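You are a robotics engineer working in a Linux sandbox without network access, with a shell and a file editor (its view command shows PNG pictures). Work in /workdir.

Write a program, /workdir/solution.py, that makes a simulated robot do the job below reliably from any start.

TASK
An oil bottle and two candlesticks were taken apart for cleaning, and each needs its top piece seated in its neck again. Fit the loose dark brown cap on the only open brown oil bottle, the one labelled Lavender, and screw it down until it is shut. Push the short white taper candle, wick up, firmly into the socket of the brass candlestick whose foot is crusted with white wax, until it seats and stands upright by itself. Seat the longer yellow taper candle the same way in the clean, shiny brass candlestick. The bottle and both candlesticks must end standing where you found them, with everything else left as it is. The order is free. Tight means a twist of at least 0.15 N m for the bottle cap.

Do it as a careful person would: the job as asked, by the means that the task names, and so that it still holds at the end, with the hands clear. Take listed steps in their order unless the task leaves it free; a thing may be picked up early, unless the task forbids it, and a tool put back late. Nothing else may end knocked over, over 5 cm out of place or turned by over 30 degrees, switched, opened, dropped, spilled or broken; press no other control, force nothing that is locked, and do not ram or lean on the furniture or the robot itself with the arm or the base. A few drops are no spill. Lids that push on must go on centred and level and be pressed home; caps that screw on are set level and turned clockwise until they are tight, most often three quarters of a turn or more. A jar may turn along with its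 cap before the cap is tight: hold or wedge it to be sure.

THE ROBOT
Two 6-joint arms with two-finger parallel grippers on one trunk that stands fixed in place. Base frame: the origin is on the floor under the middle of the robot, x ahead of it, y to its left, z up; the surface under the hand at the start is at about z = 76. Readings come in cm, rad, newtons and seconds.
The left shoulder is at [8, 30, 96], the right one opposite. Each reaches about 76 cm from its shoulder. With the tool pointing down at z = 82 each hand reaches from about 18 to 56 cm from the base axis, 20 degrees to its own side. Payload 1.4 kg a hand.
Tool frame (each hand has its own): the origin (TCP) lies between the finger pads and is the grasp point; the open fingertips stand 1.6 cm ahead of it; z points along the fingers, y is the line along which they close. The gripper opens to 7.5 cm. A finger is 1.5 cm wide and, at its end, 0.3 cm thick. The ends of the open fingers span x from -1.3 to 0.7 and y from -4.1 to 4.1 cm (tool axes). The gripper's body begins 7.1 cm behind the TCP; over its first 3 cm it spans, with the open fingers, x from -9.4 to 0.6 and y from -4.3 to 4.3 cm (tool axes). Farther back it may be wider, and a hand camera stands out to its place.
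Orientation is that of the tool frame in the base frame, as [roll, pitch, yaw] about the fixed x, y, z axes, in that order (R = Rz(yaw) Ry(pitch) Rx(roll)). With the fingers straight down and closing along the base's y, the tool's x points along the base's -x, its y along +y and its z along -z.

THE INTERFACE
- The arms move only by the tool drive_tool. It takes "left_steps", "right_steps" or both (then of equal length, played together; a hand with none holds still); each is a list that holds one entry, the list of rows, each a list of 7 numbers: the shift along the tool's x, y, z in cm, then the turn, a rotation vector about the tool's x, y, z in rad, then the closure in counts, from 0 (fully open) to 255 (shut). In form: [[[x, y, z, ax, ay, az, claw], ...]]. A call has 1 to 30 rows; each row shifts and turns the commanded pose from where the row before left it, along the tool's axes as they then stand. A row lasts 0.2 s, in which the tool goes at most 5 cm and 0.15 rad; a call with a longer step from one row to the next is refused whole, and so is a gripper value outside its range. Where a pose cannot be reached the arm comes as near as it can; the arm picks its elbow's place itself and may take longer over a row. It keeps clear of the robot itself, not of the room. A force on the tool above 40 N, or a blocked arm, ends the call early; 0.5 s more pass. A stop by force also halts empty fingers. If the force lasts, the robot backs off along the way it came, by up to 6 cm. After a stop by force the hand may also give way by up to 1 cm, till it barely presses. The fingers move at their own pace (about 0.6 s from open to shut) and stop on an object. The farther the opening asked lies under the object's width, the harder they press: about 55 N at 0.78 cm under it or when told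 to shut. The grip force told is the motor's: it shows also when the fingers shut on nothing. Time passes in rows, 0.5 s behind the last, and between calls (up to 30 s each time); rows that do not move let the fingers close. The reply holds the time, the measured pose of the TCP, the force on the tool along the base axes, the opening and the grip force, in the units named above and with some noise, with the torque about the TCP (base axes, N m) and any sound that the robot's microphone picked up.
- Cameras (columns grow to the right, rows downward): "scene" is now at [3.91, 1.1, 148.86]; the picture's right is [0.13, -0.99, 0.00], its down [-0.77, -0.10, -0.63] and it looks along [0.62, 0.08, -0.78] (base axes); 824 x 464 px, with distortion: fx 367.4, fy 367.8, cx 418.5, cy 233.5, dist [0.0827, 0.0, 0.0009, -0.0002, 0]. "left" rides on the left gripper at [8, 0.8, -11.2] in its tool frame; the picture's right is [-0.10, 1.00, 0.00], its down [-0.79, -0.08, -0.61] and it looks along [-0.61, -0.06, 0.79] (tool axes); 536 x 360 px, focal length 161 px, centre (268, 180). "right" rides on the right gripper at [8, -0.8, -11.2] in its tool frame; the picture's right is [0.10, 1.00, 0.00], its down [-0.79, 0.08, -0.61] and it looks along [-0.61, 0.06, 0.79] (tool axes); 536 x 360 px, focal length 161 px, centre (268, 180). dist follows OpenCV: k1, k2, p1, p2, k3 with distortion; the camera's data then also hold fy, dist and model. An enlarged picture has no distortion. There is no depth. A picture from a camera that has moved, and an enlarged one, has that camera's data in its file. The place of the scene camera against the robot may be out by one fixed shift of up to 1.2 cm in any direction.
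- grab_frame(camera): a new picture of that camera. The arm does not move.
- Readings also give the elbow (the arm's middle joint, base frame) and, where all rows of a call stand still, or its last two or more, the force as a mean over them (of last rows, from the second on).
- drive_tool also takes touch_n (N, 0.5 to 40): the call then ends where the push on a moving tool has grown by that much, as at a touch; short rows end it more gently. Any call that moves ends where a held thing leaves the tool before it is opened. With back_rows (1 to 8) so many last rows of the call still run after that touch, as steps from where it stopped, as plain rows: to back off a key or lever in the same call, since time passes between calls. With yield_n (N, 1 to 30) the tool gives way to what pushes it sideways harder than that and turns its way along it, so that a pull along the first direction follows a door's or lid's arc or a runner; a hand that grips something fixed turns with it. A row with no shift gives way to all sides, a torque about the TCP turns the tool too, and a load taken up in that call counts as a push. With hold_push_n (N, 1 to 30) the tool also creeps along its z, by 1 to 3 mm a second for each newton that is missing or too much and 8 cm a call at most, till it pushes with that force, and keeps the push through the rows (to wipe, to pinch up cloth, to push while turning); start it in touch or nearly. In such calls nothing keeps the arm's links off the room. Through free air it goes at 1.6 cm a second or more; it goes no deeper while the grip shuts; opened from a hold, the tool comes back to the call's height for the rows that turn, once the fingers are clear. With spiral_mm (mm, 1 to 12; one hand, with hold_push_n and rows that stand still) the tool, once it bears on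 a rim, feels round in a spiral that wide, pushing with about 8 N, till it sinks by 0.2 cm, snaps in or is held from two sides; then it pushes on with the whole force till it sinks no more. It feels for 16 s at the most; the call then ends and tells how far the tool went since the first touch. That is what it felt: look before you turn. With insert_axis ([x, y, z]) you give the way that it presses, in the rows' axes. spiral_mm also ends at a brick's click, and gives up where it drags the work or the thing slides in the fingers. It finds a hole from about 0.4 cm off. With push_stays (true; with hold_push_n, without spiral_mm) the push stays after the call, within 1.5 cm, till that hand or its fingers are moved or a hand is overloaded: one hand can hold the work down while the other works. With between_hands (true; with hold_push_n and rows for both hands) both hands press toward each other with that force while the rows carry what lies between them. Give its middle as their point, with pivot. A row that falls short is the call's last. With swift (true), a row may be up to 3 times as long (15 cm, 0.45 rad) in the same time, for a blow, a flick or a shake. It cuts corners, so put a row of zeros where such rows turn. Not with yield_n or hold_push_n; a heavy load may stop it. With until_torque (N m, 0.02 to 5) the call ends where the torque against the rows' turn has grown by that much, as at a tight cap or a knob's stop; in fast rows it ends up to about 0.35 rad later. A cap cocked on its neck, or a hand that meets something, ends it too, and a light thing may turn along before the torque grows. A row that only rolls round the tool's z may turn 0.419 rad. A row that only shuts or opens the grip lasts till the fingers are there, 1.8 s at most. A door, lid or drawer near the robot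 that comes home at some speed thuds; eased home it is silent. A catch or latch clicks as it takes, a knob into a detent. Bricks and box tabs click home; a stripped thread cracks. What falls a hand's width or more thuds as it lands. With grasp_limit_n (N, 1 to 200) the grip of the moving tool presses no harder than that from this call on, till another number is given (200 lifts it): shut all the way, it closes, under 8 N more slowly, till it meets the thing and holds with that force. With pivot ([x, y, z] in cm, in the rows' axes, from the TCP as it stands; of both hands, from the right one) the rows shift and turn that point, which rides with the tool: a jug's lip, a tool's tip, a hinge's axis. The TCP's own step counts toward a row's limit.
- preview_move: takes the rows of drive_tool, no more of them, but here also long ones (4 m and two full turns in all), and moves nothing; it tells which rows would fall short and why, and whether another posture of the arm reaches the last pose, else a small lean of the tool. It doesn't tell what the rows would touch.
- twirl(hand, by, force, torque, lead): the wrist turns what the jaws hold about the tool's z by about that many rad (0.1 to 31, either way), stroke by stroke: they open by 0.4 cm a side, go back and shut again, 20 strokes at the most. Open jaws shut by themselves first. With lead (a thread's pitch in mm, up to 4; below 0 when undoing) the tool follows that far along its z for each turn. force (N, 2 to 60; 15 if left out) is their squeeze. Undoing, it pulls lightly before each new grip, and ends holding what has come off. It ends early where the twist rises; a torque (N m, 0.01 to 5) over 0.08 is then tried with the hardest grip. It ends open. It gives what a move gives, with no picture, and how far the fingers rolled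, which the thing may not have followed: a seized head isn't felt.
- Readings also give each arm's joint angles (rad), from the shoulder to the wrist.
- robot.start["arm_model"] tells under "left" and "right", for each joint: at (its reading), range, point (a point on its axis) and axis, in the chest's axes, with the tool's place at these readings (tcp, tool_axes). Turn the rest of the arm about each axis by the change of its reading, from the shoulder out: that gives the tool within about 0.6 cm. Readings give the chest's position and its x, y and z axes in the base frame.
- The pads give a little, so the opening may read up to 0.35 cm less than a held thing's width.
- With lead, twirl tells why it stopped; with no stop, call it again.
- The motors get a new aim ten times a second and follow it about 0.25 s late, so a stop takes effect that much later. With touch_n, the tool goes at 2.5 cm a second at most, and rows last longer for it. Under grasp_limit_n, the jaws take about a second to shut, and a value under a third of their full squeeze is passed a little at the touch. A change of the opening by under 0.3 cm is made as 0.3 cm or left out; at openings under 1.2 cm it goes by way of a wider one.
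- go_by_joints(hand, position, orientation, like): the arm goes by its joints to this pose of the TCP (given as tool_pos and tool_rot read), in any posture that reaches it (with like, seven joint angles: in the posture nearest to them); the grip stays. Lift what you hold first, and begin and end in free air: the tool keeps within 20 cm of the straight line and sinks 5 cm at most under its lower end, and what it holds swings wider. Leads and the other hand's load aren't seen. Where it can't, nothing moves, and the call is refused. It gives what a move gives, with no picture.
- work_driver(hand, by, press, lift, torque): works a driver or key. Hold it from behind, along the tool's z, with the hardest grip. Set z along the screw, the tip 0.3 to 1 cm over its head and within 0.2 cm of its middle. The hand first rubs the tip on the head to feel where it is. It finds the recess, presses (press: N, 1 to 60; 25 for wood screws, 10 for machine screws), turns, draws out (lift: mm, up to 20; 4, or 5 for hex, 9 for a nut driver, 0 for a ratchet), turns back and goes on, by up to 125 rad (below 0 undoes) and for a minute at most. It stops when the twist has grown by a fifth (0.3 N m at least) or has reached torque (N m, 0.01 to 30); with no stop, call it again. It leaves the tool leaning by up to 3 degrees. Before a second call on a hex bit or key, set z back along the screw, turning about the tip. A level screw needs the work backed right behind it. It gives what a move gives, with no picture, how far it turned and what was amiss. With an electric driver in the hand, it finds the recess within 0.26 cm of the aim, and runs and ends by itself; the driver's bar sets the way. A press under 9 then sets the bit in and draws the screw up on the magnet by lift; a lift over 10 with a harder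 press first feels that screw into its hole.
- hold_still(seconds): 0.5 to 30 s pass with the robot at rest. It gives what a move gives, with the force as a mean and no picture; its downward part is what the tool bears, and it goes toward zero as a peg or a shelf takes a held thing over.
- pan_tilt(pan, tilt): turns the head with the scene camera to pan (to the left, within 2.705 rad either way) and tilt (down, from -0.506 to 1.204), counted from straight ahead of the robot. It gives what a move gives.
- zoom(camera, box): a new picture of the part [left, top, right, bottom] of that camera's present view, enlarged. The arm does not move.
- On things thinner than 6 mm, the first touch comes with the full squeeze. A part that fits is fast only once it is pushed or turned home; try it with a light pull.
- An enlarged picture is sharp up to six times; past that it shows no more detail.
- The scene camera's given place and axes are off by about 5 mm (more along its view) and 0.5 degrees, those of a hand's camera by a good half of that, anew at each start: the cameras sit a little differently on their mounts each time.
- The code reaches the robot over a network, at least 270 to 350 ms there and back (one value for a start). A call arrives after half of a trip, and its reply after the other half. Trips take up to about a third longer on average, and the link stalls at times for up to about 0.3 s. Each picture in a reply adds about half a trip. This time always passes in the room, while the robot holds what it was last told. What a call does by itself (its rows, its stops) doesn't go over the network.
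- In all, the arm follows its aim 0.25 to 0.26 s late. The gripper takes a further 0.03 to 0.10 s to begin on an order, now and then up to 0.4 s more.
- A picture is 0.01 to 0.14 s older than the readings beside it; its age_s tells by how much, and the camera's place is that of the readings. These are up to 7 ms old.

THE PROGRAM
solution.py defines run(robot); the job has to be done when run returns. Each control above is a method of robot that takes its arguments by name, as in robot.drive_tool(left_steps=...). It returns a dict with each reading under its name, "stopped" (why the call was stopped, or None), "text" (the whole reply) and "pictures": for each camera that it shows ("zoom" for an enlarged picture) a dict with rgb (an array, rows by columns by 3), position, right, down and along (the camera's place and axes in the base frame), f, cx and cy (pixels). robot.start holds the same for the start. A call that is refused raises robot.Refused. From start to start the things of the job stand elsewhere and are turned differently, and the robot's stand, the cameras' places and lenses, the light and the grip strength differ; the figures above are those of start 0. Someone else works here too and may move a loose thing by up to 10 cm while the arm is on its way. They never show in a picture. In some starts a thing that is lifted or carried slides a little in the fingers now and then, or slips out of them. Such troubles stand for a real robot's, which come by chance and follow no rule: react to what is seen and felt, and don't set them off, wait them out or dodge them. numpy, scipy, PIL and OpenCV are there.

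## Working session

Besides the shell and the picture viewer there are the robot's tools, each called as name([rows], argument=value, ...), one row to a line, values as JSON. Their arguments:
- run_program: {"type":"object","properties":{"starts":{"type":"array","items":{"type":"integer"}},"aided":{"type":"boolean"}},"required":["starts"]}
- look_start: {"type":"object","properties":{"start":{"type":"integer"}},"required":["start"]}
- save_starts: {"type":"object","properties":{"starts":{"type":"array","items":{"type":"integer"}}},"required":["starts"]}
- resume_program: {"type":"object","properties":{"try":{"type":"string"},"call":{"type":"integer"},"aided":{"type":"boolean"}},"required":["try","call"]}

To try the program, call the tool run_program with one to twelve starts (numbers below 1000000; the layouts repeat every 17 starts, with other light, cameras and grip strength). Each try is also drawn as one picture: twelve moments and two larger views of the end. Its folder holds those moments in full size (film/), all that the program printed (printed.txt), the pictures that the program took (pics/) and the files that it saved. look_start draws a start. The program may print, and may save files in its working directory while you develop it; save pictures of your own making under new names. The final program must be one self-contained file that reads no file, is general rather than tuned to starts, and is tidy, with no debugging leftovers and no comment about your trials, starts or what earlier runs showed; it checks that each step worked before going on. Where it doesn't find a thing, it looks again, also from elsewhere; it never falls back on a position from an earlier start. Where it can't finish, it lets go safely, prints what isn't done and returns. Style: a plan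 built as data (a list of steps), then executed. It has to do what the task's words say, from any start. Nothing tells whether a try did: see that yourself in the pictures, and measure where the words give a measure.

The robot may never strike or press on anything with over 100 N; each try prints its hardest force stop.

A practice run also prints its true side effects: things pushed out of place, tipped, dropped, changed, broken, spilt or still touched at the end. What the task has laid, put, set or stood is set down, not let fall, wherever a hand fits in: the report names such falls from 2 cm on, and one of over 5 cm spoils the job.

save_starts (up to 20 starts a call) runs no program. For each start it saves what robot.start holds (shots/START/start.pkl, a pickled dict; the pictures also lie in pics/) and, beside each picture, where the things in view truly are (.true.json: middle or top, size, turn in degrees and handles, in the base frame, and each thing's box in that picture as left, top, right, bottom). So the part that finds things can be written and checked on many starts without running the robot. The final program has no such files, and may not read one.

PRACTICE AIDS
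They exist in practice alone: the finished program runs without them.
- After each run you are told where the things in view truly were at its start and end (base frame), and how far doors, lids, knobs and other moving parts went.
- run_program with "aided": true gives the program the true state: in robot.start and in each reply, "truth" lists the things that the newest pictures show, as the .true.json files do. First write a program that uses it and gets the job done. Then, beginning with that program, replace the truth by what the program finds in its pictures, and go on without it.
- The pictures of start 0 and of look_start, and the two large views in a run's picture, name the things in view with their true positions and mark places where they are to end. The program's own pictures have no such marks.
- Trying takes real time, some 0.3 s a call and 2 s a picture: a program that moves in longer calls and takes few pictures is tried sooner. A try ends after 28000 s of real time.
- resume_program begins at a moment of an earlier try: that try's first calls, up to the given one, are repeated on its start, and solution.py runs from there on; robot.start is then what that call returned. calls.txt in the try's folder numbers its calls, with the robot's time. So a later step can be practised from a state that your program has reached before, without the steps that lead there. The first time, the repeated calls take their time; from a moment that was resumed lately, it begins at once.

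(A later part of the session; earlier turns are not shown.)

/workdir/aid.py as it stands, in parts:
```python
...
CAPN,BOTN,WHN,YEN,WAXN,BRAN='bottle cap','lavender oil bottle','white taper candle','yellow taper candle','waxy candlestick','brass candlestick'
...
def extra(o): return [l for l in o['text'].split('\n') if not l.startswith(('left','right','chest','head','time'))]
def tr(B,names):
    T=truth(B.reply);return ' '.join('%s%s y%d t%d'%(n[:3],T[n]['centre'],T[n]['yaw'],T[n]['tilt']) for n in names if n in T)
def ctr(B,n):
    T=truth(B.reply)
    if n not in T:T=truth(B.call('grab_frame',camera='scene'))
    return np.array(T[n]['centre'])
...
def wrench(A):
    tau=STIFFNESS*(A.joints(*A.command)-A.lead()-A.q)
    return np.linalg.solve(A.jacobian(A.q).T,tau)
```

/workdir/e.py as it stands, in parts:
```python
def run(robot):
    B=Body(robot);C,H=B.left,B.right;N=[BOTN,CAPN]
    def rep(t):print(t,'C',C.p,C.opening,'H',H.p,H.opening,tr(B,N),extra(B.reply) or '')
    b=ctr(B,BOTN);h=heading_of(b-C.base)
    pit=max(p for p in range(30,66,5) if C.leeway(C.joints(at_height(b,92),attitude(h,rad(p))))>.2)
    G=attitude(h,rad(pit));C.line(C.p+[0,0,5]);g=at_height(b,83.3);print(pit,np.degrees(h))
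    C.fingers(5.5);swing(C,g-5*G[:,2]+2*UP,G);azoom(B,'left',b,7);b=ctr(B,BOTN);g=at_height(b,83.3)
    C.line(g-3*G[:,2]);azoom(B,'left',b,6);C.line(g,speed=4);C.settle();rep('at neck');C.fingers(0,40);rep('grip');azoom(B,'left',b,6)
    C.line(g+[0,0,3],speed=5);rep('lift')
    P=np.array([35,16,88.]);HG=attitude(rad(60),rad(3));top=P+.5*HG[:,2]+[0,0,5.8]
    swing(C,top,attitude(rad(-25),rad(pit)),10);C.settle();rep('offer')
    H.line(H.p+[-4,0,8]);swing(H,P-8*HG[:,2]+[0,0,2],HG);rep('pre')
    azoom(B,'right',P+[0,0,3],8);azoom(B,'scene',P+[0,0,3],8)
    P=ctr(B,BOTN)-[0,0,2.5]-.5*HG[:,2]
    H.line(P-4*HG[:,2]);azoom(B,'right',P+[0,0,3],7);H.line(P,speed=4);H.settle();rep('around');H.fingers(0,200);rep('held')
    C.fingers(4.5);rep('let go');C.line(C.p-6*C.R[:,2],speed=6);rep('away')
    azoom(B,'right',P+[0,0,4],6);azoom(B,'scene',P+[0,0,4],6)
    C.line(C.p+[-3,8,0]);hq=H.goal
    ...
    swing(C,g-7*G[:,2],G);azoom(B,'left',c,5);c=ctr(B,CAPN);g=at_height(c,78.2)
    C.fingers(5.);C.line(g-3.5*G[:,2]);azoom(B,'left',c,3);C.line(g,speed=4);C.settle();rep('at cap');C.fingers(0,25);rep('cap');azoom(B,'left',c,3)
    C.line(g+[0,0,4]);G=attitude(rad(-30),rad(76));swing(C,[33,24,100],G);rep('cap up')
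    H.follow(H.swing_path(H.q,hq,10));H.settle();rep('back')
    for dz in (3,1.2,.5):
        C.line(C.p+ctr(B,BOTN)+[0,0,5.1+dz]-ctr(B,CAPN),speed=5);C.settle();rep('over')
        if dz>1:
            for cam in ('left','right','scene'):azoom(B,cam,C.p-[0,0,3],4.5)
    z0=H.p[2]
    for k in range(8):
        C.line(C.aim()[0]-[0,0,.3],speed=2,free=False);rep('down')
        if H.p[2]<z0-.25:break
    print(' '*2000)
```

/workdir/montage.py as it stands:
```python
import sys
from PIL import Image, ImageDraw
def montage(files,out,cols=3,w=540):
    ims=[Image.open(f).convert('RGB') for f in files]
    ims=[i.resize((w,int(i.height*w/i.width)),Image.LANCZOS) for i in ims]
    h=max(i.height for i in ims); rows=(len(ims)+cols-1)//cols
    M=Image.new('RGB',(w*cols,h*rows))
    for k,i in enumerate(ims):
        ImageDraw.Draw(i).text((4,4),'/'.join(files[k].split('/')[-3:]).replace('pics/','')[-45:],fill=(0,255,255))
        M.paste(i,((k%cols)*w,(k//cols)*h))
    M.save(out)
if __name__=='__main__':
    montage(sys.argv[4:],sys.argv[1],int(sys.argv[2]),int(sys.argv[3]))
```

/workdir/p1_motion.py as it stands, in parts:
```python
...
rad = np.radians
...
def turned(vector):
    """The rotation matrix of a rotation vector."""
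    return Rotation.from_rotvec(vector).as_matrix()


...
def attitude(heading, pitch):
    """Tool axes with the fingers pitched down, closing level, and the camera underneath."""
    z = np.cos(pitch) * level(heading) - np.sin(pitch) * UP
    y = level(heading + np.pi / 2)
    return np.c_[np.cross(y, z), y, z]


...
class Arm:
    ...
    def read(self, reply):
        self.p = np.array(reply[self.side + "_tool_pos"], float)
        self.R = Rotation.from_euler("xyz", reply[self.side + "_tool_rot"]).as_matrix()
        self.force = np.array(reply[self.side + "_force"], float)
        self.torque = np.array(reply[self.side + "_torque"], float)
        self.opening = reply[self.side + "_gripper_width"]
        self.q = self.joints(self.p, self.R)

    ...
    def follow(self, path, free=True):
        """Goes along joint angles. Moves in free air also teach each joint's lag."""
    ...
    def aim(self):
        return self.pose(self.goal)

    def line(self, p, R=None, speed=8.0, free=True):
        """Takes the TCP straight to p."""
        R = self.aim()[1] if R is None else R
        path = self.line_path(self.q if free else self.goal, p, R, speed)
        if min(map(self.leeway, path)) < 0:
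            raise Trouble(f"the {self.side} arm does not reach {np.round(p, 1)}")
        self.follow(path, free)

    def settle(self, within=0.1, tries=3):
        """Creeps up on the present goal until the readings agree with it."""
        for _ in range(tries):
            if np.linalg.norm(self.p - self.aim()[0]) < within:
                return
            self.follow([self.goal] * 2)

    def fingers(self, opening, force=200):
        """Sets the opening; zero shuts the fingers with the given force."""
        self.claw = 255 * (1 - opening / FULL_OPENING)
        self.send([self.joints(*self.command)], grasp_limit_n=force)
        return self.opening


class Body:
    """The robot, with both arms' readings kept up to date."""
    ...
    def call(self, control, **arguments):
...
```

```bash
cd /workdir
ls runs/017_start3/pics | grep png | tr '\n' ' '; python3 montage.py view/m.png 4 480 $(ls runs/017_start3/pics/*zoom.png | head -17 | tail -17); tail -1 runs/017_start*/calls.txt; cat runs/006_start0/printed.txt | cut -c1-170 | head -40
```

```text
000_left.png 000_right.png 000_scene.png 005_zoom.png 007_zoom.png 011_zoom.png 022_zoom.png 023_zoom.png 025_zoom.png 035_zoom.png 036_zoom.png 042_zoom.png 045_zoom.png 052_zoom.png 065_zoom.png 066_zoom.png 067_zoom.png 073_zoom.png 074_zoom.png 075_zoom.png  l t2.2 p [39.02 18.16 87.73] err [ 0.02  0.16 -0.27] rerr [-0.15  0.62 -0.18] F [4.1 0.6 0.4] T [-0.01  0.03 -0.05] w 5.4 0.2 
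   aim 1 [-0.04  0.01 -0.1 ]
grip l t9.9 p [38.93 17.91 78.29] err [ 0.15 -0.07  0.29] rerr [-0.17 -0.56 -0.08] F [-1.6  1.   1.3] T [-0.04  0.   -0.04] w 2.6 21.2 
 l t11.6 p [38.65 18.05 87.33] err [-0.35  0.05 -0.67] rerr [ 0.18  1.01 -0.02] F [ 2.3  0.3 -2.4] T [-0.04 -0.06 -0.02] w 2.6 20.8 
 l t13.2 p [42.27 12.98 88.19] err [-0.03  0.08  0.19] rerr [-0.19 -0.4  -0.02] F [-3.6  1.9  1.6] T [-0.05  0.01 -0.07] w 2.6 21.2 
   aim 1 [0.09 0.06 0.07]
    [('bottle c', [42.2, 13.0, 85.7], -87.0, 1), ('lavender', [42.3, 12.9, 80.0], 140.0, 0)]
   aim 1 [ 0.02 -0.02 -0.02]
    [('bottle c', [42.3, 12.9, 85.8], -87.0, 1), ('lavender', [42.3, 12.9, 80.0], 140.0, 0)]
 l t26.2 p [42.3  12.71 86.31] err [0.17 0.01 0.57] rerr [-0.8  -0.69 -0.26] F [1.  0.5 2.8] T [ 0.01  0.   -0.02] w 2.59 21.0 
down [42.3  12.71 86.31] j6 1.21 F [1.  0.5 2.8] Tz -0.02 2.59 [([42.3, 12.8, 85.1], -87.0, 1), ([42.3, 12.9, 80.0], 140.0, 0)]  
 l t27.9 p [42.32 12.72 86.27] err [0.19 0.02 1.13] rerr [-0.8  -0.69 -0.26] F [ 3.5 -0.4  6.1] T [0.12 0.06 0.01] w 2.59 20.9 
down [42.32 12.72 86.27] j6 1.21 F [ 3.5 -0.4  6.1] Tz 0.01 2.59 [([42.3, 12.8, 85.1], -87.0, 1), ([42.3, 12.9, 80.0], 140.0, 0)]  
 l t29.6 p [42.33 12.71 86.25] err [0.2  0.01 1.71] rerr [-0.88 -0.78 -0.26] F [ 4.3 -0.7  7.9] T [ 0.16  0.01 -0.02] w 2.59 20.5 
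down [42.33 12.71 86.25] j6 1.21 F [ 4.3 -0.7  7.9] Tz -0.02 2.59 [([42.3, 12.8, 85.1], -87.0, 1), ([42.3, 12.9, 80.0], 140.0, 0)]  
 l t31.4 p [42.32 12.69 86.22] err [ 0.19 -0.01  2.28] rerr [-1.04 -1.16 -0.26] F [1.3 0.9 8.9] T [0.22 0.03 0.01] w 2.59 21.0 
down [42.32 12.69 86.22] j6 1.21 F [1.3 0.9 8.9] Tz 0.01 2.59 [([42.3, 12.8, 85.1], -87.0, 1), ([42.3, 12.9, 80.0], 140.0, 0)]  
 l t33.2 p [42.32 12.67 86.18] err [ 0.19 -0.03  2.84] rerr [-1.07 -1.37 -0.26] F [ 0.5  0.8 11.9] T [0.21 0.01 0.03] w 2.59 20.5 
down [42.32 12.67 86.18] j6 1.21 F [ 0.5  0.8 11.9] Tz 0.03 2.59 [([42.3, 12.8, 85.1], -87.0, 1), ([42.3, 12.9, 80.0], 140.0, 0)]  
 l t35.0 p [42.32 12.65 86.15] err [ 0.19 -0.05  3.41] rerr [-1.34 -1.51 -0.26] F [ 0.7 -0.2 14.8] T [0.29 0.03 0.01] w 2.59 20.9 
down [42.32 12.65 86.15] j6 1.21 F [ 0.7 -0.2 14.8] Tz 0.01 2.59 [([42.3, 12.7, 85.1], -87.0, 2), ([42.3, 12.8, 80.0], 140.0, 0)]  
turn [42.08 12.65 86.14] j6 0.90 F [-4.5  3.1 12.7] Tz 0.14 2.59 [([42.1, 12.7, 85.1], -106.0, 1), ([42.4, 12.8, 80.0], 140.0, 0)]  
turn [41.86 12.8  86.16] j6 0.57 F [-5.5  3.6 13.4] Tz 0.04 2.59 [([41.9, 12.9, 85.1], -126.0, 1), ([42.4, 12.9, 80.0], 139.0, 0)]  
turn [41.84 12.94 86.17] j6 0.26 F [-3.1  2.3 11.8] Tz 0.09 2.59 [([41.9, 13.0, 85.1], -146.0, 0), ([42.4, 12.8, 80.0], 137.0, 1)]  
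turn [42.08 12.97 86.16] j6 -0.06 F [-6.2  3.6 12.2] Tz 0.12 2.59 [([42.2, 13.1, 85.1], -166.0, 1), ([42.4, 12.8, 80.0], 136.0, 1)]  
turn [42.19 12.8  85.03] j6 -0.37 F [ 1.8 -0.4  8.1] Tz 0.06 2.59 [([42.3, 12.8, 83.9], 174.0, 1), ([42.4, 12.9, 80.0], 135.0, 1)]  
turn [42.2  12.83 85.  ] j6 -0.69 F [-0.5  0.8  8.9] Tz 0.02 2.59 [([42.4, 12.8, 83.9], 154.0, 1), ([42.4, 12.8, 80.0], 134.0, 1)]  
turn [42.24 12.8  84.97] j6 -1.02 F [ 3.3 -2.9 10.7] Tz 0.05 2.59 [([42.4, 12.7, 83.9], 134.0, 1), ([42.4, 12.8, 80.0], 132.0, 1)]  
                                                                                                                                                                          tail: option used in invalid context -- 1
```

View /workdir/view/m.png

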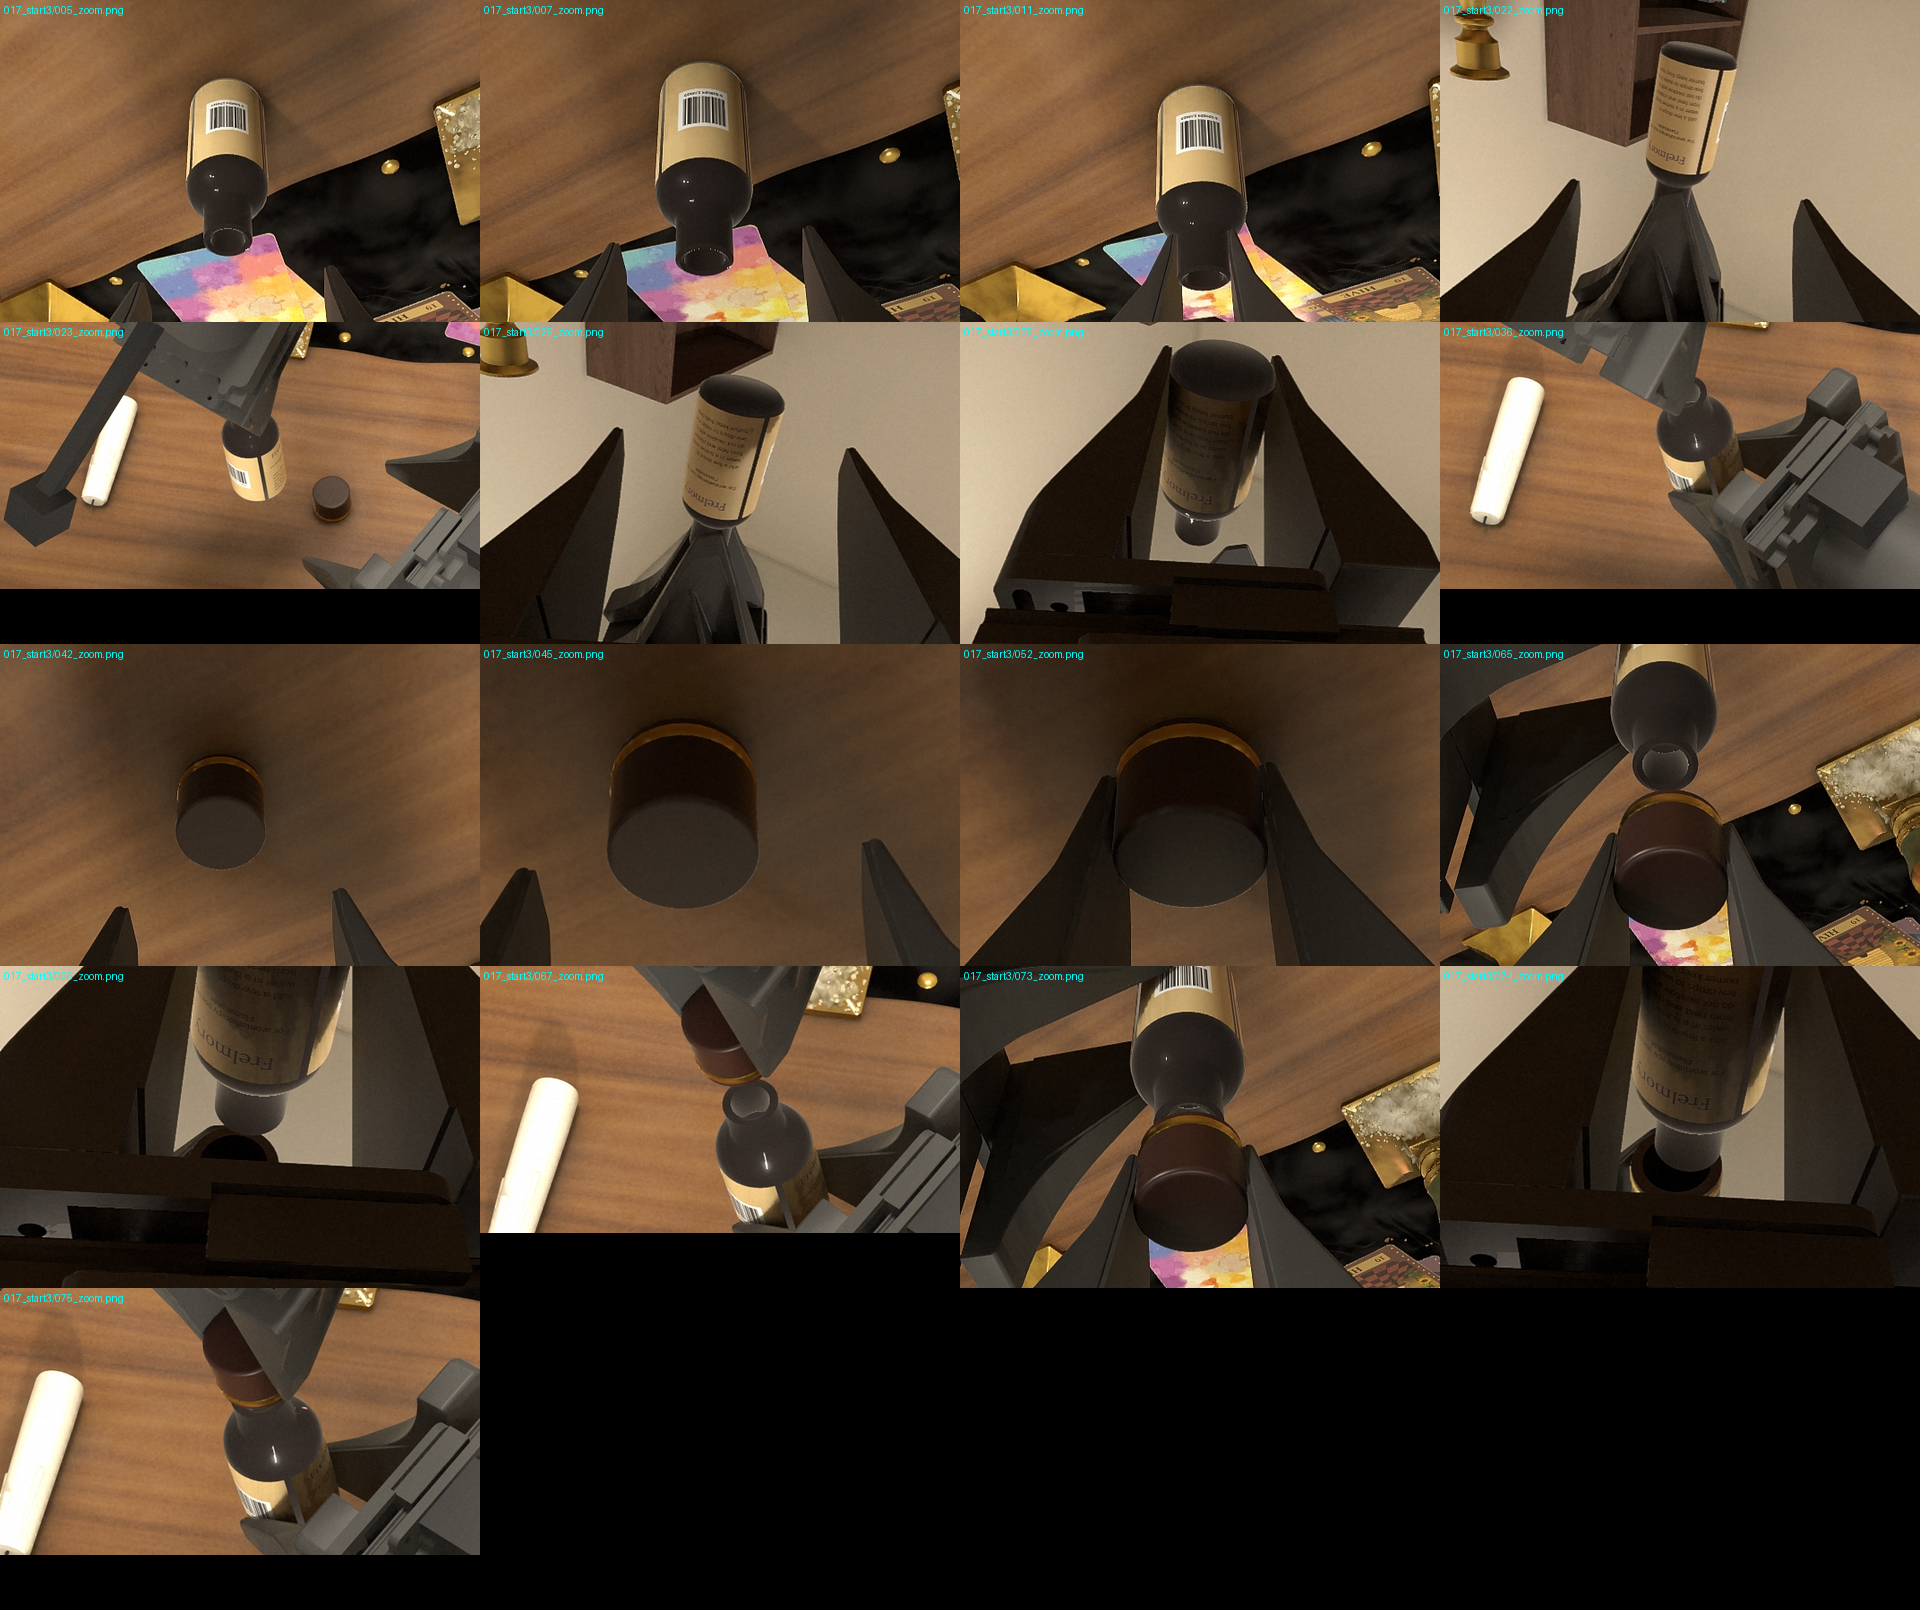

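```bash
cd /workdir && cat >> aid.py <<'EOF'
class Counting:
    def __init__(s,r):s.r=r;s.n=0;s.start=r.start;s.Refused=r.Refused
    def __getattr__(s,k):
        f=getattr(s.r,k)
        def g(**kw):
            s.n+=1;return f(**kw)
        return g
ARMKEYS=('command','goal','claw','way','lag')
def mark(B,name,**more):
    st=dict(n=B.robot.n,more=more,**{s:{k:getattr(getattr(B,s),k) for k in ARMKEYS} for s in ('left','right')})
    pickle.dump(st,open(f'mark_{name}.pkl','wb'));print('MARK',name,B.robot.n)
def restore(B,path):
    st=pickle.load(open(path,'rb'));B.robot.n=st['n']
    for s in ('left','right'):
        for k in ARMKEYS:setattr(getattr(B,s),k,st[s][k])
    return st['more']
EOF
python3 - <<'EOF'
s=open('e.py').read()
s=s.replace("B=Body(robot)","B=Body(Counting(robot))").replace("83.3","83.9").replace("[0,0,5.8]","[0,0,6.2]")
s=s.replace("""    z0=H.p[2]
""","""    mark(B,'over');z0=H.p[2]
    rep2=lambda t:print(t,'C',C.p,'H',H.p,'rel',ctr(B,CAPN)-ctr(B,BOTN),tr(B,N),extra(B.reply) or '')
    def down():
        for k in range(8):
            C.line(C.aim()[0]-[0,0,.3],speed=2,free=False);rep2('down')
            if H.p[2]<z0-.25:break
    for n in range(5):
        down()
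        if (ctr(B,CAPN)-ctr(B,BOTN))[2]<4.5:break
        q0=C.goal;t=np.arange(1,28)/27;r=(.2+.1*n)*t**.8;a=2*np.pi*3*t
        C.follow([q0+[0,0,0,x/24.4,y/16.6,0] for x,y in zip(r*np.cos(a),r*np.sin(a))]+[q0],free=False);rep2('wiggle')
    mark(B,'on')
    p,R=C.aim()
    for k in range(6):
        C.line(C.aim()[0],turned([0,0,-.3])@C.aim()[1],free=False);rep2('turn');print('      ',wrench(C),C.torque)
    mark(B,'turned')
    print(' '*2000)
    return
""")
open('e.py','w').write(s)
EOF
cat p1_motion.py aid.py e.py > solution.py
```

```text
(no output)
```

run_program(starts=[3,10], aided=true)

```text
start 3: the program ran to its end; ended at 128 s after 72 calls; force stops 0; side effects: lavender oil was pushed out of place; lavender oil is still touched; lavender oil/cap is still touched; picture: runs/018_start3/film.png
truly, at the start (base frame, cm): lavender oil bottle middle [46.9, 9.0, 80.0], turned 117.0 degrees; white taper candle middle [40.7, 30.0, 77.0], turned -90.0 degrees; waxy candlestick socket top [56.0, 22.0, 89.6], turned -89.0 degrees; yellow taper candle middle [38.5, -21.0, 77.0], turned -90.0 degrees; brass candlestick socket top [56.0, -13.0, 89.6], turned -97.0 degrees; waxy candlestick middle [56.0, 22.0, 83.9], turned -90.0 degrees; bottle cap middle [39.0, 13.0, 77.1], turned -90.0 degrees; brass candlestick middle [56.0, -13.0, 83.9], turned -90.0 degrees; trust card middle [62.0, -37.6, 76.9], its own corners [[54.8, -32.9, 76.8], [55.0, -42.5, 76.8], [69.2, -42.3, 76.9], [69.0, -32.6, 76.9]], 100% lying open; shelter card middle [61.4, 46.1, 76.2], its own corners [[54.0, 50.5, 76.1], [54.6, 40.8, 76.1], [68.8, 41.7, 76.1], [68.2, 51.4, 76.1]], 100% lying open; purple stone middle [62.5, 46.0, 77.0], turned 145.0 degrees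; marbled listen card middle [62.5, -51.5, 76.1], its own corners [[54.9, -47.4, 76.0], [55.9, -57.1, 76.0], [70.1, -55.6, 76.0], [69.1, -45.9, 76.0]], 100% lying open; lighter trigger middle [75.4, -33.4, 76.9], slid to -0.0 (shut 0.0, open 0.9); marbled begin card middle [61.4, 0.9, 76.1], its own corners [[55.5, 7.1, 76.0], [53.4, -2.4, 76.0], [67.3, -5.4, 76.0], [69.3, 4.1, 76.1]], 100% lying open; candle lighter middle [75.7, -36.2, 76.9], turned -90.0 degrees; renewal card middle [61.9, 59.9, 76.2], its own corners [[55.2, 65.3, 76.1], [54.5, 55.6, 76.1], [68.6, 54.5, 76.1], [69.4, 64.2, 76.1]], 100% lying open
truly, at the end (base frame, cm): lavender oil bottle middle [35.2, 16.5, 89.8], turned 118.0 degrees; white taper candle middle [40.7, 30.0, 77.0], turned -90.0 degrees; waxy candlestick socket top [56.0, 22.0, 89.6], turned -89.0 degrees; brass candlestick socket top [56.0, -13.0, 89.6], turned -97.0 degrees; bottle cap middle [35.2, 16.6, 94.0], turned 161.0 degrees; waxy candlestick middle [56.0, 22.0, 83.9], turned -90.0 degrees; marbled begin card middle [61.4, 0.9, 76.1], its own corners [[55.5, 7.1, 76.0], [53.4, -2.4, 76.0], [67.3, -5.4, 76.0], [69.3, 4.1, 76.1]], 100% lying open; marbled breathe card middle [64.4, 2.3, 76.0], its own corners [[56.7, 6.1, 76.0], [58.1, -3.5, 76.0], [72.1, -1.5, 76.0], [70.7, 8.1, 76.0]], 100% lying open; brass candlestick middle [56.0, -13.0, 83.9], turned -90.0 degrees; hive card middle [74.6, 13.1, 76.8], its own corners [[66.4, 15.7, 77.1], [69.2, 6.5, 76.3], [82.8, 10.6, 76.4], [80.0, 19.8, 77.1]], 100% lying open; rain card middle [61.5, 45.9, 76.1], its own corners [[54.1, 50.3, 76.1], [54.7, 40.6, 76.1], [68.9, 41.6, 76.1], [68.2, 51.3, 76.1]], 100% lying open; shelter card middle [61.4, 46.1, 76.2], its own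 corners [[54.0, 50.5, 76.1], [54.6, 40.8, 76.1], [68.8, 41.7, 76.1], [68.2, 51.4, 76.1]], 100% lying open; purple stone middle [62.5, 46.0, 77.0], turned 145.0 degrees; summit card middle [75.9, 12.3, 76.6], its own corners [[69.9, 18.5, 77.2], [72.3, 4.5, 76.1], [81.9, 6.2, 76.1], [79.4, 20.2, 77.1]], 100% lying open; morning card middle [77.0, 10.1, 76.1], its own corners [[69.1, 13.6, 76.0], [70.9, 4.0, 76.1], [84.8, 6.6, 76.0], [83.1, 16.1, 76.0]], 100% lying open; jasper chip middle [76.6, 24.7, 76.3], turned -70.0 degrees
truly, parts that move: lighter trigger slides from 0 (shut) to 9 (open) mm: -0 at the start, -0 to -0 on the way, -0 at the end
 bot[35.1, 16.7, 93.9] y-165 t5 
       [ 0.69  1.14  0.55 -0.18  0.14 -0.05] [ 0.03 -0.02  0.04]
turn C [35.3  16.08 94.85] H [34.93 16.02 87.26] rel [0.  0.2 4.3] lav[35.2, 16.5, 89.7] y118 t2 bot[35.2, 16.7, 94.0] y178 t5 
       [ 1.42  0.86  0.81 -0.09  0.33 -0.1 ] [ 0.04 -0.07  0.02]
turn C [35.24 16.05 94.89] H [34.94 16.03 87.28] rel [0.  0.2 4.2] lav[35.2, 16.5, 89.8] y118 t2 bot[35.2, 16.7, 94.0] y161 t6 
       [-0.47  1.87 -0.51 -0.35 -0.2  -0.03] [-0.08  0.01  0.05]
MARK turned 72

start 10: the program ran to its end; ended at 156 s after 83 calls; force stops 0; side effects: lavender oil was pushed out of place; lavender oil is still touched; lavender oil/cap is still touched; picture: runs/018_start10/film.png
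truly, at the start (base frame, cm): lavender oil bottle middle [42.1, -7.8, 80.0], turned -35.0 degrees; white taper candle middle [40.7, 25.0, 77.0], turned -90.0 degrees; waxy candlestick socket top [56.0, 17.0, 89.6], turned -89.0 degrees; yellow taper candle middle [38.5, -26.0, 77.0], turned -90.0 degrees; brass candlestick socket top [56.0, -18.0, 89.6], turned -97.0 degrees; brass candlestick middle [56.0, -18.0, 83.9], turned -90.0 degrees; waxy candlestick middle [56.0, 17.0, 83.9], turned -90.0 degrees; bottle cap middle [39.0, 8.0, 77.1], turned -90.0 degrees; shelter card middle [61.4, 41.1, 76.2], its own corners [[54.0, 45.5, 76.1], [54.6, 35.8, 76.1], [68.8, 36.7, 76.1], [68.2, 46.4, 76.1]], 100% lying open; purple stone middle [62.5, 41.0, 77.0], turned 145.0 degrees; trust card middle [62.0, -42.6, 76.9], its own corners [[54.8, -37.9, 76.8], [55.0, -47.5, 76.8], [69.2, -47.3, 76.9], [69.0, -37.6, 76.9]], 100% lying open; renewal card middle [61.9, 54.9, 76.2], its own corners [[55.2, 60.3, 76.1], [54.5, 50.6, 76.1], [68.6, 49.5, 76.1], [69.4, 59.2, 76.1]], 100% lying open; marbled begin card middle [61.4, -4.1, 76.1], its own corners [[55.5, 2.1, 76.0], [53.4, -7.4, 76.0], [67.3, -10.4, 76.0], [69.3, -0.9, 76.1]], 100% lying open; pink stone middle [63.0, 55.0, 77.0], turned -74.0 degrees; marbled listen card middle [62.5, -56.5, 76.1], its own corners [[54.9, -52.4, 76.0], [55.9, -62.1, 76.0], [70.1, -60.6, 76.0], [69.1, -50.9, 76.0]], 100% lying open; lighter trigger middle [75.4, -38.4, 76.9], slid to -0.0 (shut 0.0, open 0.9)
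truly, at the end (base frame, cm): lavender oil bottle middle [35.6, 16.0, 90.0], turned -13.0 degrees; white taper candle middle [40.7, 25.0, 77.0], turned -90.0 degrees; waxy candlestick socket top [56.0, 17.0, 89.6], turned -89.0 degrees; brass candlestick socket top [56.0, -18.0, 89.6], turned -97.0 degrees; bottle cap middle [35.5, 16.0, 93.9], turned 171.0 degrees; waxy candlestick middle [56.0, 17.0, 83.9], turned -90.0 degrees; marbled begin card middle [61.4, -4.1, 76.1], its own corners [[55.5, 2.1, 76.0], [53.4, -7.4, 76.0], [67.3, -10.4, 76.0], [69.3, -0.9, 76.1]], 100% lying open; marbled breathe card middle [64.4, -2.7, 76.0], its own corners [[56.7, 1.1, 76.0], [58.1, -8.5, 76.0], [72.1, -6.5, 76.0], [70.7, 3.1, 76.0]], 100% lying open; shelter card middle [61.4, 41.1, 76.2], its own corners [[54.0, 45.5, 76.1], [54.6, 35.8, 76.1], [68.8, 36.7, 76.1], [68.2, 46.4, 76.1]], 100% lying open; purple stone middle [62.5, 41.0, 77.0], turned 145.0 degrees; brass candlestick middle [56.0, -18.0, 83.9], turned -90.0 degrees; hive card middle [74.6, 8.1, 76.8], its own corners [[66.4, 10.7, 77.1], [69.2, 1.5, 76.3], [82.8, 5.6, 76.4], [80.0, 14.8, 77.1]], 100% lying open; summit card middle [75.9, 7.3, 76.6], its own corners [[69.9, 13.5, 77.2], [72.3, -0.5, 76.1], [81.9, 1.2, 76.1], [79.4, 15.2, 77.1]], 100% lying open; jasper chip middle [76.6, 19.7, 76.3], turned -70.0 degrees; green stone middle [77.7, 14.6, 76.4], turned -52.0 degrees; morning card middle [77.0, 5.1, 76.1], its own corners [[69.1, 8.6, 76.0], [70.9, -1.0, 76.1], [84.8, 1.6, 76.0], [83.1, 11.1, 76.0]], 100% lying open
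truly, parts that move: lighter trigger slides from 0 (shut) to 9 (open) mm: -0 at the start, -0 to -0 on the way, -0 at the end
[35.6, 16.0, 93.9] y-154 t1 
       [-1.39  0.72 -0.98 -0.07 -0.37 -0.04] [-0.23  0.    0.08]
turn C [35.76 16.15 94.87] H [35.32 15.58 87.52] rel [0.  0.  3.9] lav[35.6, 16.0, 90.0] y-13 t1 bot[35.6, 16.0, 93.9] y-172 t1 
       [ 0.01 -0.25 -0.18  0.17 -0.01 -0.05] [-0.23  0.09  0.1 ]
turn C [35.73 16.14 94.89] H [35.31 15.59 87.54] rel [-0.1  0.   3.9] lav[35.6, 16.0, 90.0] y-13 t1 bot[35.5, 16.0, 93.9] y171 t1 
       [ 3.28 -1.15  1.29  0.45  0.82 -0.19] [-0.14  0.2   0.07]
MARK turned 83
```

```bash
cd /workdir; for s in 3 10; do cat runs/018_start$s/printed.txt | cut -c1-200 | grep -v '^ *$' | sed -n '1,3p;14,100p'; done; tail -n 2 runs/018_start3/calls.txt
```

```text
65 -27.178114914402556
at neck C [46.93  8.92 83.97] 5.49 H [ 39.71 -30.29  88.46] 7.5 lav[46.9, 9.0, 80.0] y117 t0 bot[39.0, 13.0, 77.1] y-90 t0 
grip C [47.04  8.76 84.47] 1.83 H [ 39.71 -30.29  88.46] 7.5 lav[47.1, 9.0, 80.0] y117 t0 bot[39.0, 13.0, 77.1] y-90 t0 
cap up C [ 33.07  24.   100.1 ] 2.58 H [35.84 -4.09 98.48] 3.3 lav[36.0, -3.4, 101.5] y104 t2 bot[32.7, 24.1, 99.2] y-96 t4 
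back C [ 33.1   24.01 100.15] 2.58 H [34.89 15.97 87.26] 3.3 lav[35.1, 16.4, 89.7] y118 t2 bot[32.8, 24.1, 99.3] y-96 t5 
over C [35.4  16.31 98.67] 2.58 H [34.91 15.99 87.36] 3.3 lav[35.1, 16.5, 89.8] y118 t2 bot[35.1, 16.6, 97.8] y-96 t5 
over C [35.48 16.23 97.01] 2.58 H [34.92 16.01 87.39] 3.3 lav[35.1, 16.5, 89.9] y118 t2 bot[35.2, 16.5, 96.1] y-96 t4 
over C [35.39 16.25 96.48] 2.58 H [34.95 16.06 87.4 ] 3.3 lav[35.2, 16.5, 89.9] y118 t2 bot[35.1, 16.5, 95.6] y-97 t4 
MARK over 59
down C [35.33 16.27 95.95] H [34.95 16.06 87.41] rel [-0.1  0.1  5.2] lav[35.2, 16.5, 89.9] y118 t2 bot[35.1, 16.6, 95.1] y-96 t4 
down C [35.32 16.25 95.72] H [34.9  15.97 87.19] rel [0.  0.1 5.1] lav[35.1, 16.5, 89.7] y118 t2 bot[35.1, 16.6, 94.8] y-96 t4 
down C [35.32 16.26 95.45] H [34.87 15.92 86.92] rel [0.  0.2 5.2] lav[35.1, 16.4, 89.4] y118 t3 bot[35.1, 16.6, 94.6] y-96 t4 
wiggle C [35.27 16.28 95.23] H [34.87 15.91 86.91] rel [-0.1  0.2  4.9] lav[35.1, 16.4, 89.4] y118 t3 bot[35.0, 16.6, 94.3] y-96 t4 
down C [35.28 16.29 94.98] H [34.88 15.96 87.04] rel [-0.1  0.2  4.6] lav[35.1, 16.4, 89.5] y118 t2 bot[35.0, 16.6, 94.1] y-96 t4 
wiggle C [35.27 16.27 94.74] H [34.88 15.97 87.12] rel [-0.1  0.1  4.2] lav[35.1, 16.5, 89.6] y118 t2 bot[35.0, 16.6, 93.8] y-96 t4 
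down C [35.28 16.28 94.63] H [34.87 15.97 87.13] rel [-0.1  0.1  4.1] lav[35.1, 16.5, 89.6] y118 t2 bot[35.0, 16.6, 93.7] y-96 t4 
MARK on 66
turn C [35.37 16.19 94.84] H [34.88 15.99 87.17] rel [0.  0.1 4.3] lav[35.1, 16.5, 89.6] y118 t2 bot[35.1, 16.6, 93.9] y-113 t4 
       [-0.39  0.85  0.1  -0.18 -0.1  -0.05] [ 0.02 -0.05  0.05]
turn C [35.35 16.16 94.83] H [34.89 16.   87.19] rel [-0.1  0.1  4.2] lav[35.2, 16.5, 89.7] y118 t2 bot[35.1, 16.6, 93.9] y-131 t5 
       [ 1.11  0.3   0.92 -0.01  0.29 -0.03] [ 0.01 -0.01  0.06]
turn C [35.35 16.16 94.87] H [34.9  16.   87.21] rel [-0.1  0.2  4.3] lav[35.2, 16.5, 89.7] y118 t2 bot[35.1, 16.7, 94.0] y-148 t5 
       [ 1.72  0.    1.    0.07  0.44 -0.04] [ 0.02 -0.01  0.04]
turn C [35.27 16.1  94.82] H [34.92 16.02 87.23] rel [-0.1  0.2  4.2] lav[35.2, 16.5, 89.7] y118 t2 bot[35.1, 16.7, 93.9] y-165 t5 
       [ 0.69  1.14  0.55 -0.18  0.14 -0.05] [ 0.03 -0.02  0.04]
turn C [35.3  16.08 94.85] H [34.93 16.02 87.26] rel [0.  0.2 4.3] lav[35.2, 16.5, 89.7] y118 t2 bot[35.2, 16.7, 94.0] y178 t5 
       [ 1.42  0.86  0.81 -0.09  0.33 -0.1 ] [ 0.04 -0.07  0.02]
turn C [35.24 16.05 94.89] H [34.94 16.03 87.28] rel [0.  0.2 4.2] lav[35.2, 16.5, 89.8] y118 t2 bot[35.2, 16.7, 94.0] y161 t6 
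       [-0.47  1.87 -0.51 -0.35 -0.2  -0.03] [-0.08  0.01  0.05]
MARK turned 72
65 -46.31780310144996
at neck C [41.98 -7.66 83.6 ] 5.5 H [ 39.74 -29.99  88.42] 7.5 lav[42.1, -7.8, 80.0] y-35 t0 bot[39.0, 8.0, 77.1] y-90 t0 
grip C [42.08 -7.66 84.04] 1.83 H [ 39.74 -29.99  88.42] 7.5 lav[42.1, -8.2, 80.0] y-34 t1 bot[39.0, 8.0, 77.1] y-90 t0 
cap up C [ 33.1   23.93 100.14] 2.57 H [35.86 -4.02 98.28] 3.3 lav[36.0, -3.4, 101.2] y-27 t0 bot[33.1, 23.8, 99.1] y-87 t1 
back C [ 33.05  23.91 100.16] 2.57 H [35.32 15.65 88.04] 3.3 lav[35.7, 16.0, 90.6] y-12 t1 bot[33.0, 23.8, 99.2] y-87 t1 
over C [35.66 16.11 99.67] 2.57 H [35.31 15.68 88.04] 3.3 lav[35.7, 16.0, 90.6] y-12 t1 bot[35.6, 15.9, 98.6] y-86 t0 
over C [35.73 16.13 97.9 ] 2.57 H [35.31 15.7  88.04] 3.3 lav[35.7, 16.1, 90.6] y-12 t1 bot[35.7, 15.9, 96.9] y-86 t0 
over C [35.68 16.39 97.26] 2.57 H [35.32 15.71 88.04] 3.3 lav[35.6, 16.1, 90.6] y-12 t1 bot[35.6, 16.1, 96.2] y-86 t1 
MARK over 64
down C [35.75 16.33 97.14] H [35.32 15.71 88.04] rel [0.1 0.  5.5] lav[35.6, 16.1, 90.6] y-12 t1 bot[35.7, 16.1, 96.1] y-86 t1 
down C [35.77 16.34 96.82] H [35.32 15.72 88.04] rel [0.1 0.  5.2] lav[35.6, 16.1, 90.6] y-12 t1 bot[35.7, 16.1, 95.8] y-86 t1 
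down C [35.78 16.38 96.61] H [35.4  15.64 87.97] rel [0.1 0.  5.1] lav[35.6, 16.1, 90.5] y-12 t1 bot[35.7, 16.1, 95.6] y-86 t1 
down C [35.74 16.29 96.4 ] H [35.3  15.64 87.76] rel [0.1 0.  5.1] lav[35.6, 16.1, 90.3] y-12 t0 bot[35.7, 16.1, 95.4] y-86 t1 
wiggle C [35.76 16.28 96.06] H [35.25 15.57 87.43] rel [0.1 0.1 5.2] lav[35.6, 16.0, 89.9] y-12 t1 bot[35.7, 16.1, 95.1] y-86 t1 
down C [35.78 16.3  96.05] H [35.25 15.57 87.42] rel [0.1 0.1 5.2] lav[35.6, 16.0, 89.9] y-12 t1 bot[35.7, 16.1, 95.1] y-86 t1 
wiggle C [35.72 16.23 95.73] H [35.22 15.54 87.11] rel [0.1 0.  5.1] lav[35.6, 16.0, 89.6] y-12 t2 bot[35.7, 16.0, 94.7] y-86 t1 
down C [35.76 16.31 95.53] H [35.19 15.47 86.93] rel [0.2 0.1 5.1] lav[35.5, 15.9, 89.4] y-12 t2 bot[35.7, 16.0, 94.5] y-86 t1 
wiggle C [35.76 16.28 95.48] H [35.2  15.45 86.88] rel [0.1 0.1 5.1] lav[35.6, 15.9, 89.4] y-12 t2 bot[35.7, 16.0, 94.5] y-86 t1 
down C [35.78 16.3  95.47] H [35.19 15.44 86.88] rel [0.1 0.1 5.2] lav[35.6, 15.9, 89.3] y-12 t2 bot[35.7, 16.0, 94.5] y-86 t1 
wiggle C [35.76 16.23 95.21] H [35.19 15.37 86.63] rel [0.1 0.1 5.1] lav[35.6, 15.9, 89.1] y-13 t3 bot[35.7, 16.0, 94.2] y-86 t1 
down C [35.81 16.28 95.18] H [35.19 15.37 86.63] rel [0.1 0.1 5.1] lav[35.6, 15.9, 89.1] y-13 t3 bot[35.7, 16.0, 94.2] y-86 t1 
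wiggle C [35.67 16.23 94.65] H [35.23 15.55 87.26] rel [0.  0.  3.9] lav[35.6, 16.0, 89.7] y-13 t1 bot[35.6, 16.0, 93.6] y-86 t0 
MARK on 77
turn C [35.68 16.19 94.76] H [35.28 15.54 87.36] rel [0.  0.  3.8] lav[35.6, 16.0, 89.9] y-13 t1 bot[35.6, 16.0, 93.7] y-102 t0 
       [-0.46 -0.02  0.11  0.11 -0.14 -0.11] [-0.15  0.04  0.08]
turn C [35.74 16.14 94.79] H [35.3  15.55 87.41] rel [0.  0.  3.9] lav[35.6, 16.0, 89.9] y-13 t0 bot[35.6, 16.0, 93.8] y-120 t0 
       [-2.48  1.1  -1.03 -0.17 -0.66 -0.09] [-0.2   0.05  0.03]
turn C [35.77 16.14 94.83] H [35.34 15.55 87.47] rel [-0.1  0.   3.8] lav[35.7, 16.0, 90.0] y-13 t1 bot[35.6, 16.0, 93.8] y-137 t1 
       [ 1.03 -0.26  0.61  0.22  0.27 -0.16] [-0.2   0.09  0.12]
turn C [35.77 16.11 94.88] H [35.34 15.57 87.52] rel [0.  0.  3.9] lav[35.6, 16.0, 90.0] y-13 t1 bot[35.6, 16.0, 93.9] y-154 t1 
       [-1.39  0.72 -0.98 -0.07 -0.37 -0.04] [-0.23  0.    0.08]
turn C [35.76 16.15 94.87] H [35.32 15.58 87.52] rel [0.  0.  3.9] lav[35.6, 16.0, 90.0] y-13 t1 bot[35.6, 16.0, 93.9] y-172 t1 
       [ 0.01 -0.25 -0.18  0.17 -0.01 -0.05] [-0.23  0.09  0.1 ]
turn C [35.73 16.14 94.89] H [35.31 15.59 87.54] rel [-0.1  0.   3.9] lav[35.6, 16.0, 90.0] y-13 t1 bot[35.5, 16.0, 93.9] y171 t1 
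       [ 3.28 -1.15  1.29  0.45  0.82 -0.19] [-0.14  0.2   0.07]
MARK turned 83
71 125.7 s drive_tool
72 128.1 s drive_tool
```

```bash
cd /workdir && cat > e.py <<'EOF'
def run(robot):
    B=Body(Counting(robot));C,H=B.left,B.right;N=[BOTN,CAPN];restore(B,'/workdir/runs/018_start10/mark_turned.pkl')
    B.call('grab_frame',camera='scene')
    rep2=lambda t:print(t,'C',C.p,'H',H.p,'rel',ctr(B,CAPN)-ctr(B,BOTN),tr(B,N),'Tz %.2f %.2f'%(wrench(C)[5],C.torque[2]),'Hz %.2f %.2f'%(wrench(H)[5],H.torque[2]),extra(B.reply) or '')
    for s in range(4):
        C.fingers(4.4);rep2('open')
        p=ctr(B,CAPN)+[.1,.15,1.0]
        C.line(p,attitude(rad(-25),rad(76)),speed=25);C.line(p,attitude(rad(70),rad(76)),speed=25);C.settle();rep2('back')
        C.fingers(0,25);rep2('shut')
        C.line(C.aim()[0]-[0,0,.3],free=False)
        for k in range(7):
            C.line(C.aim()[0],turned([0,0,-.47])@C.aim()[1],free=False);rep2('turn')
        mark(B,'s%d'%s)
    print(' '*2000)
EOF
cat p1_motion.py aid.py e.py > solution.py
```

```text
(no output)
```

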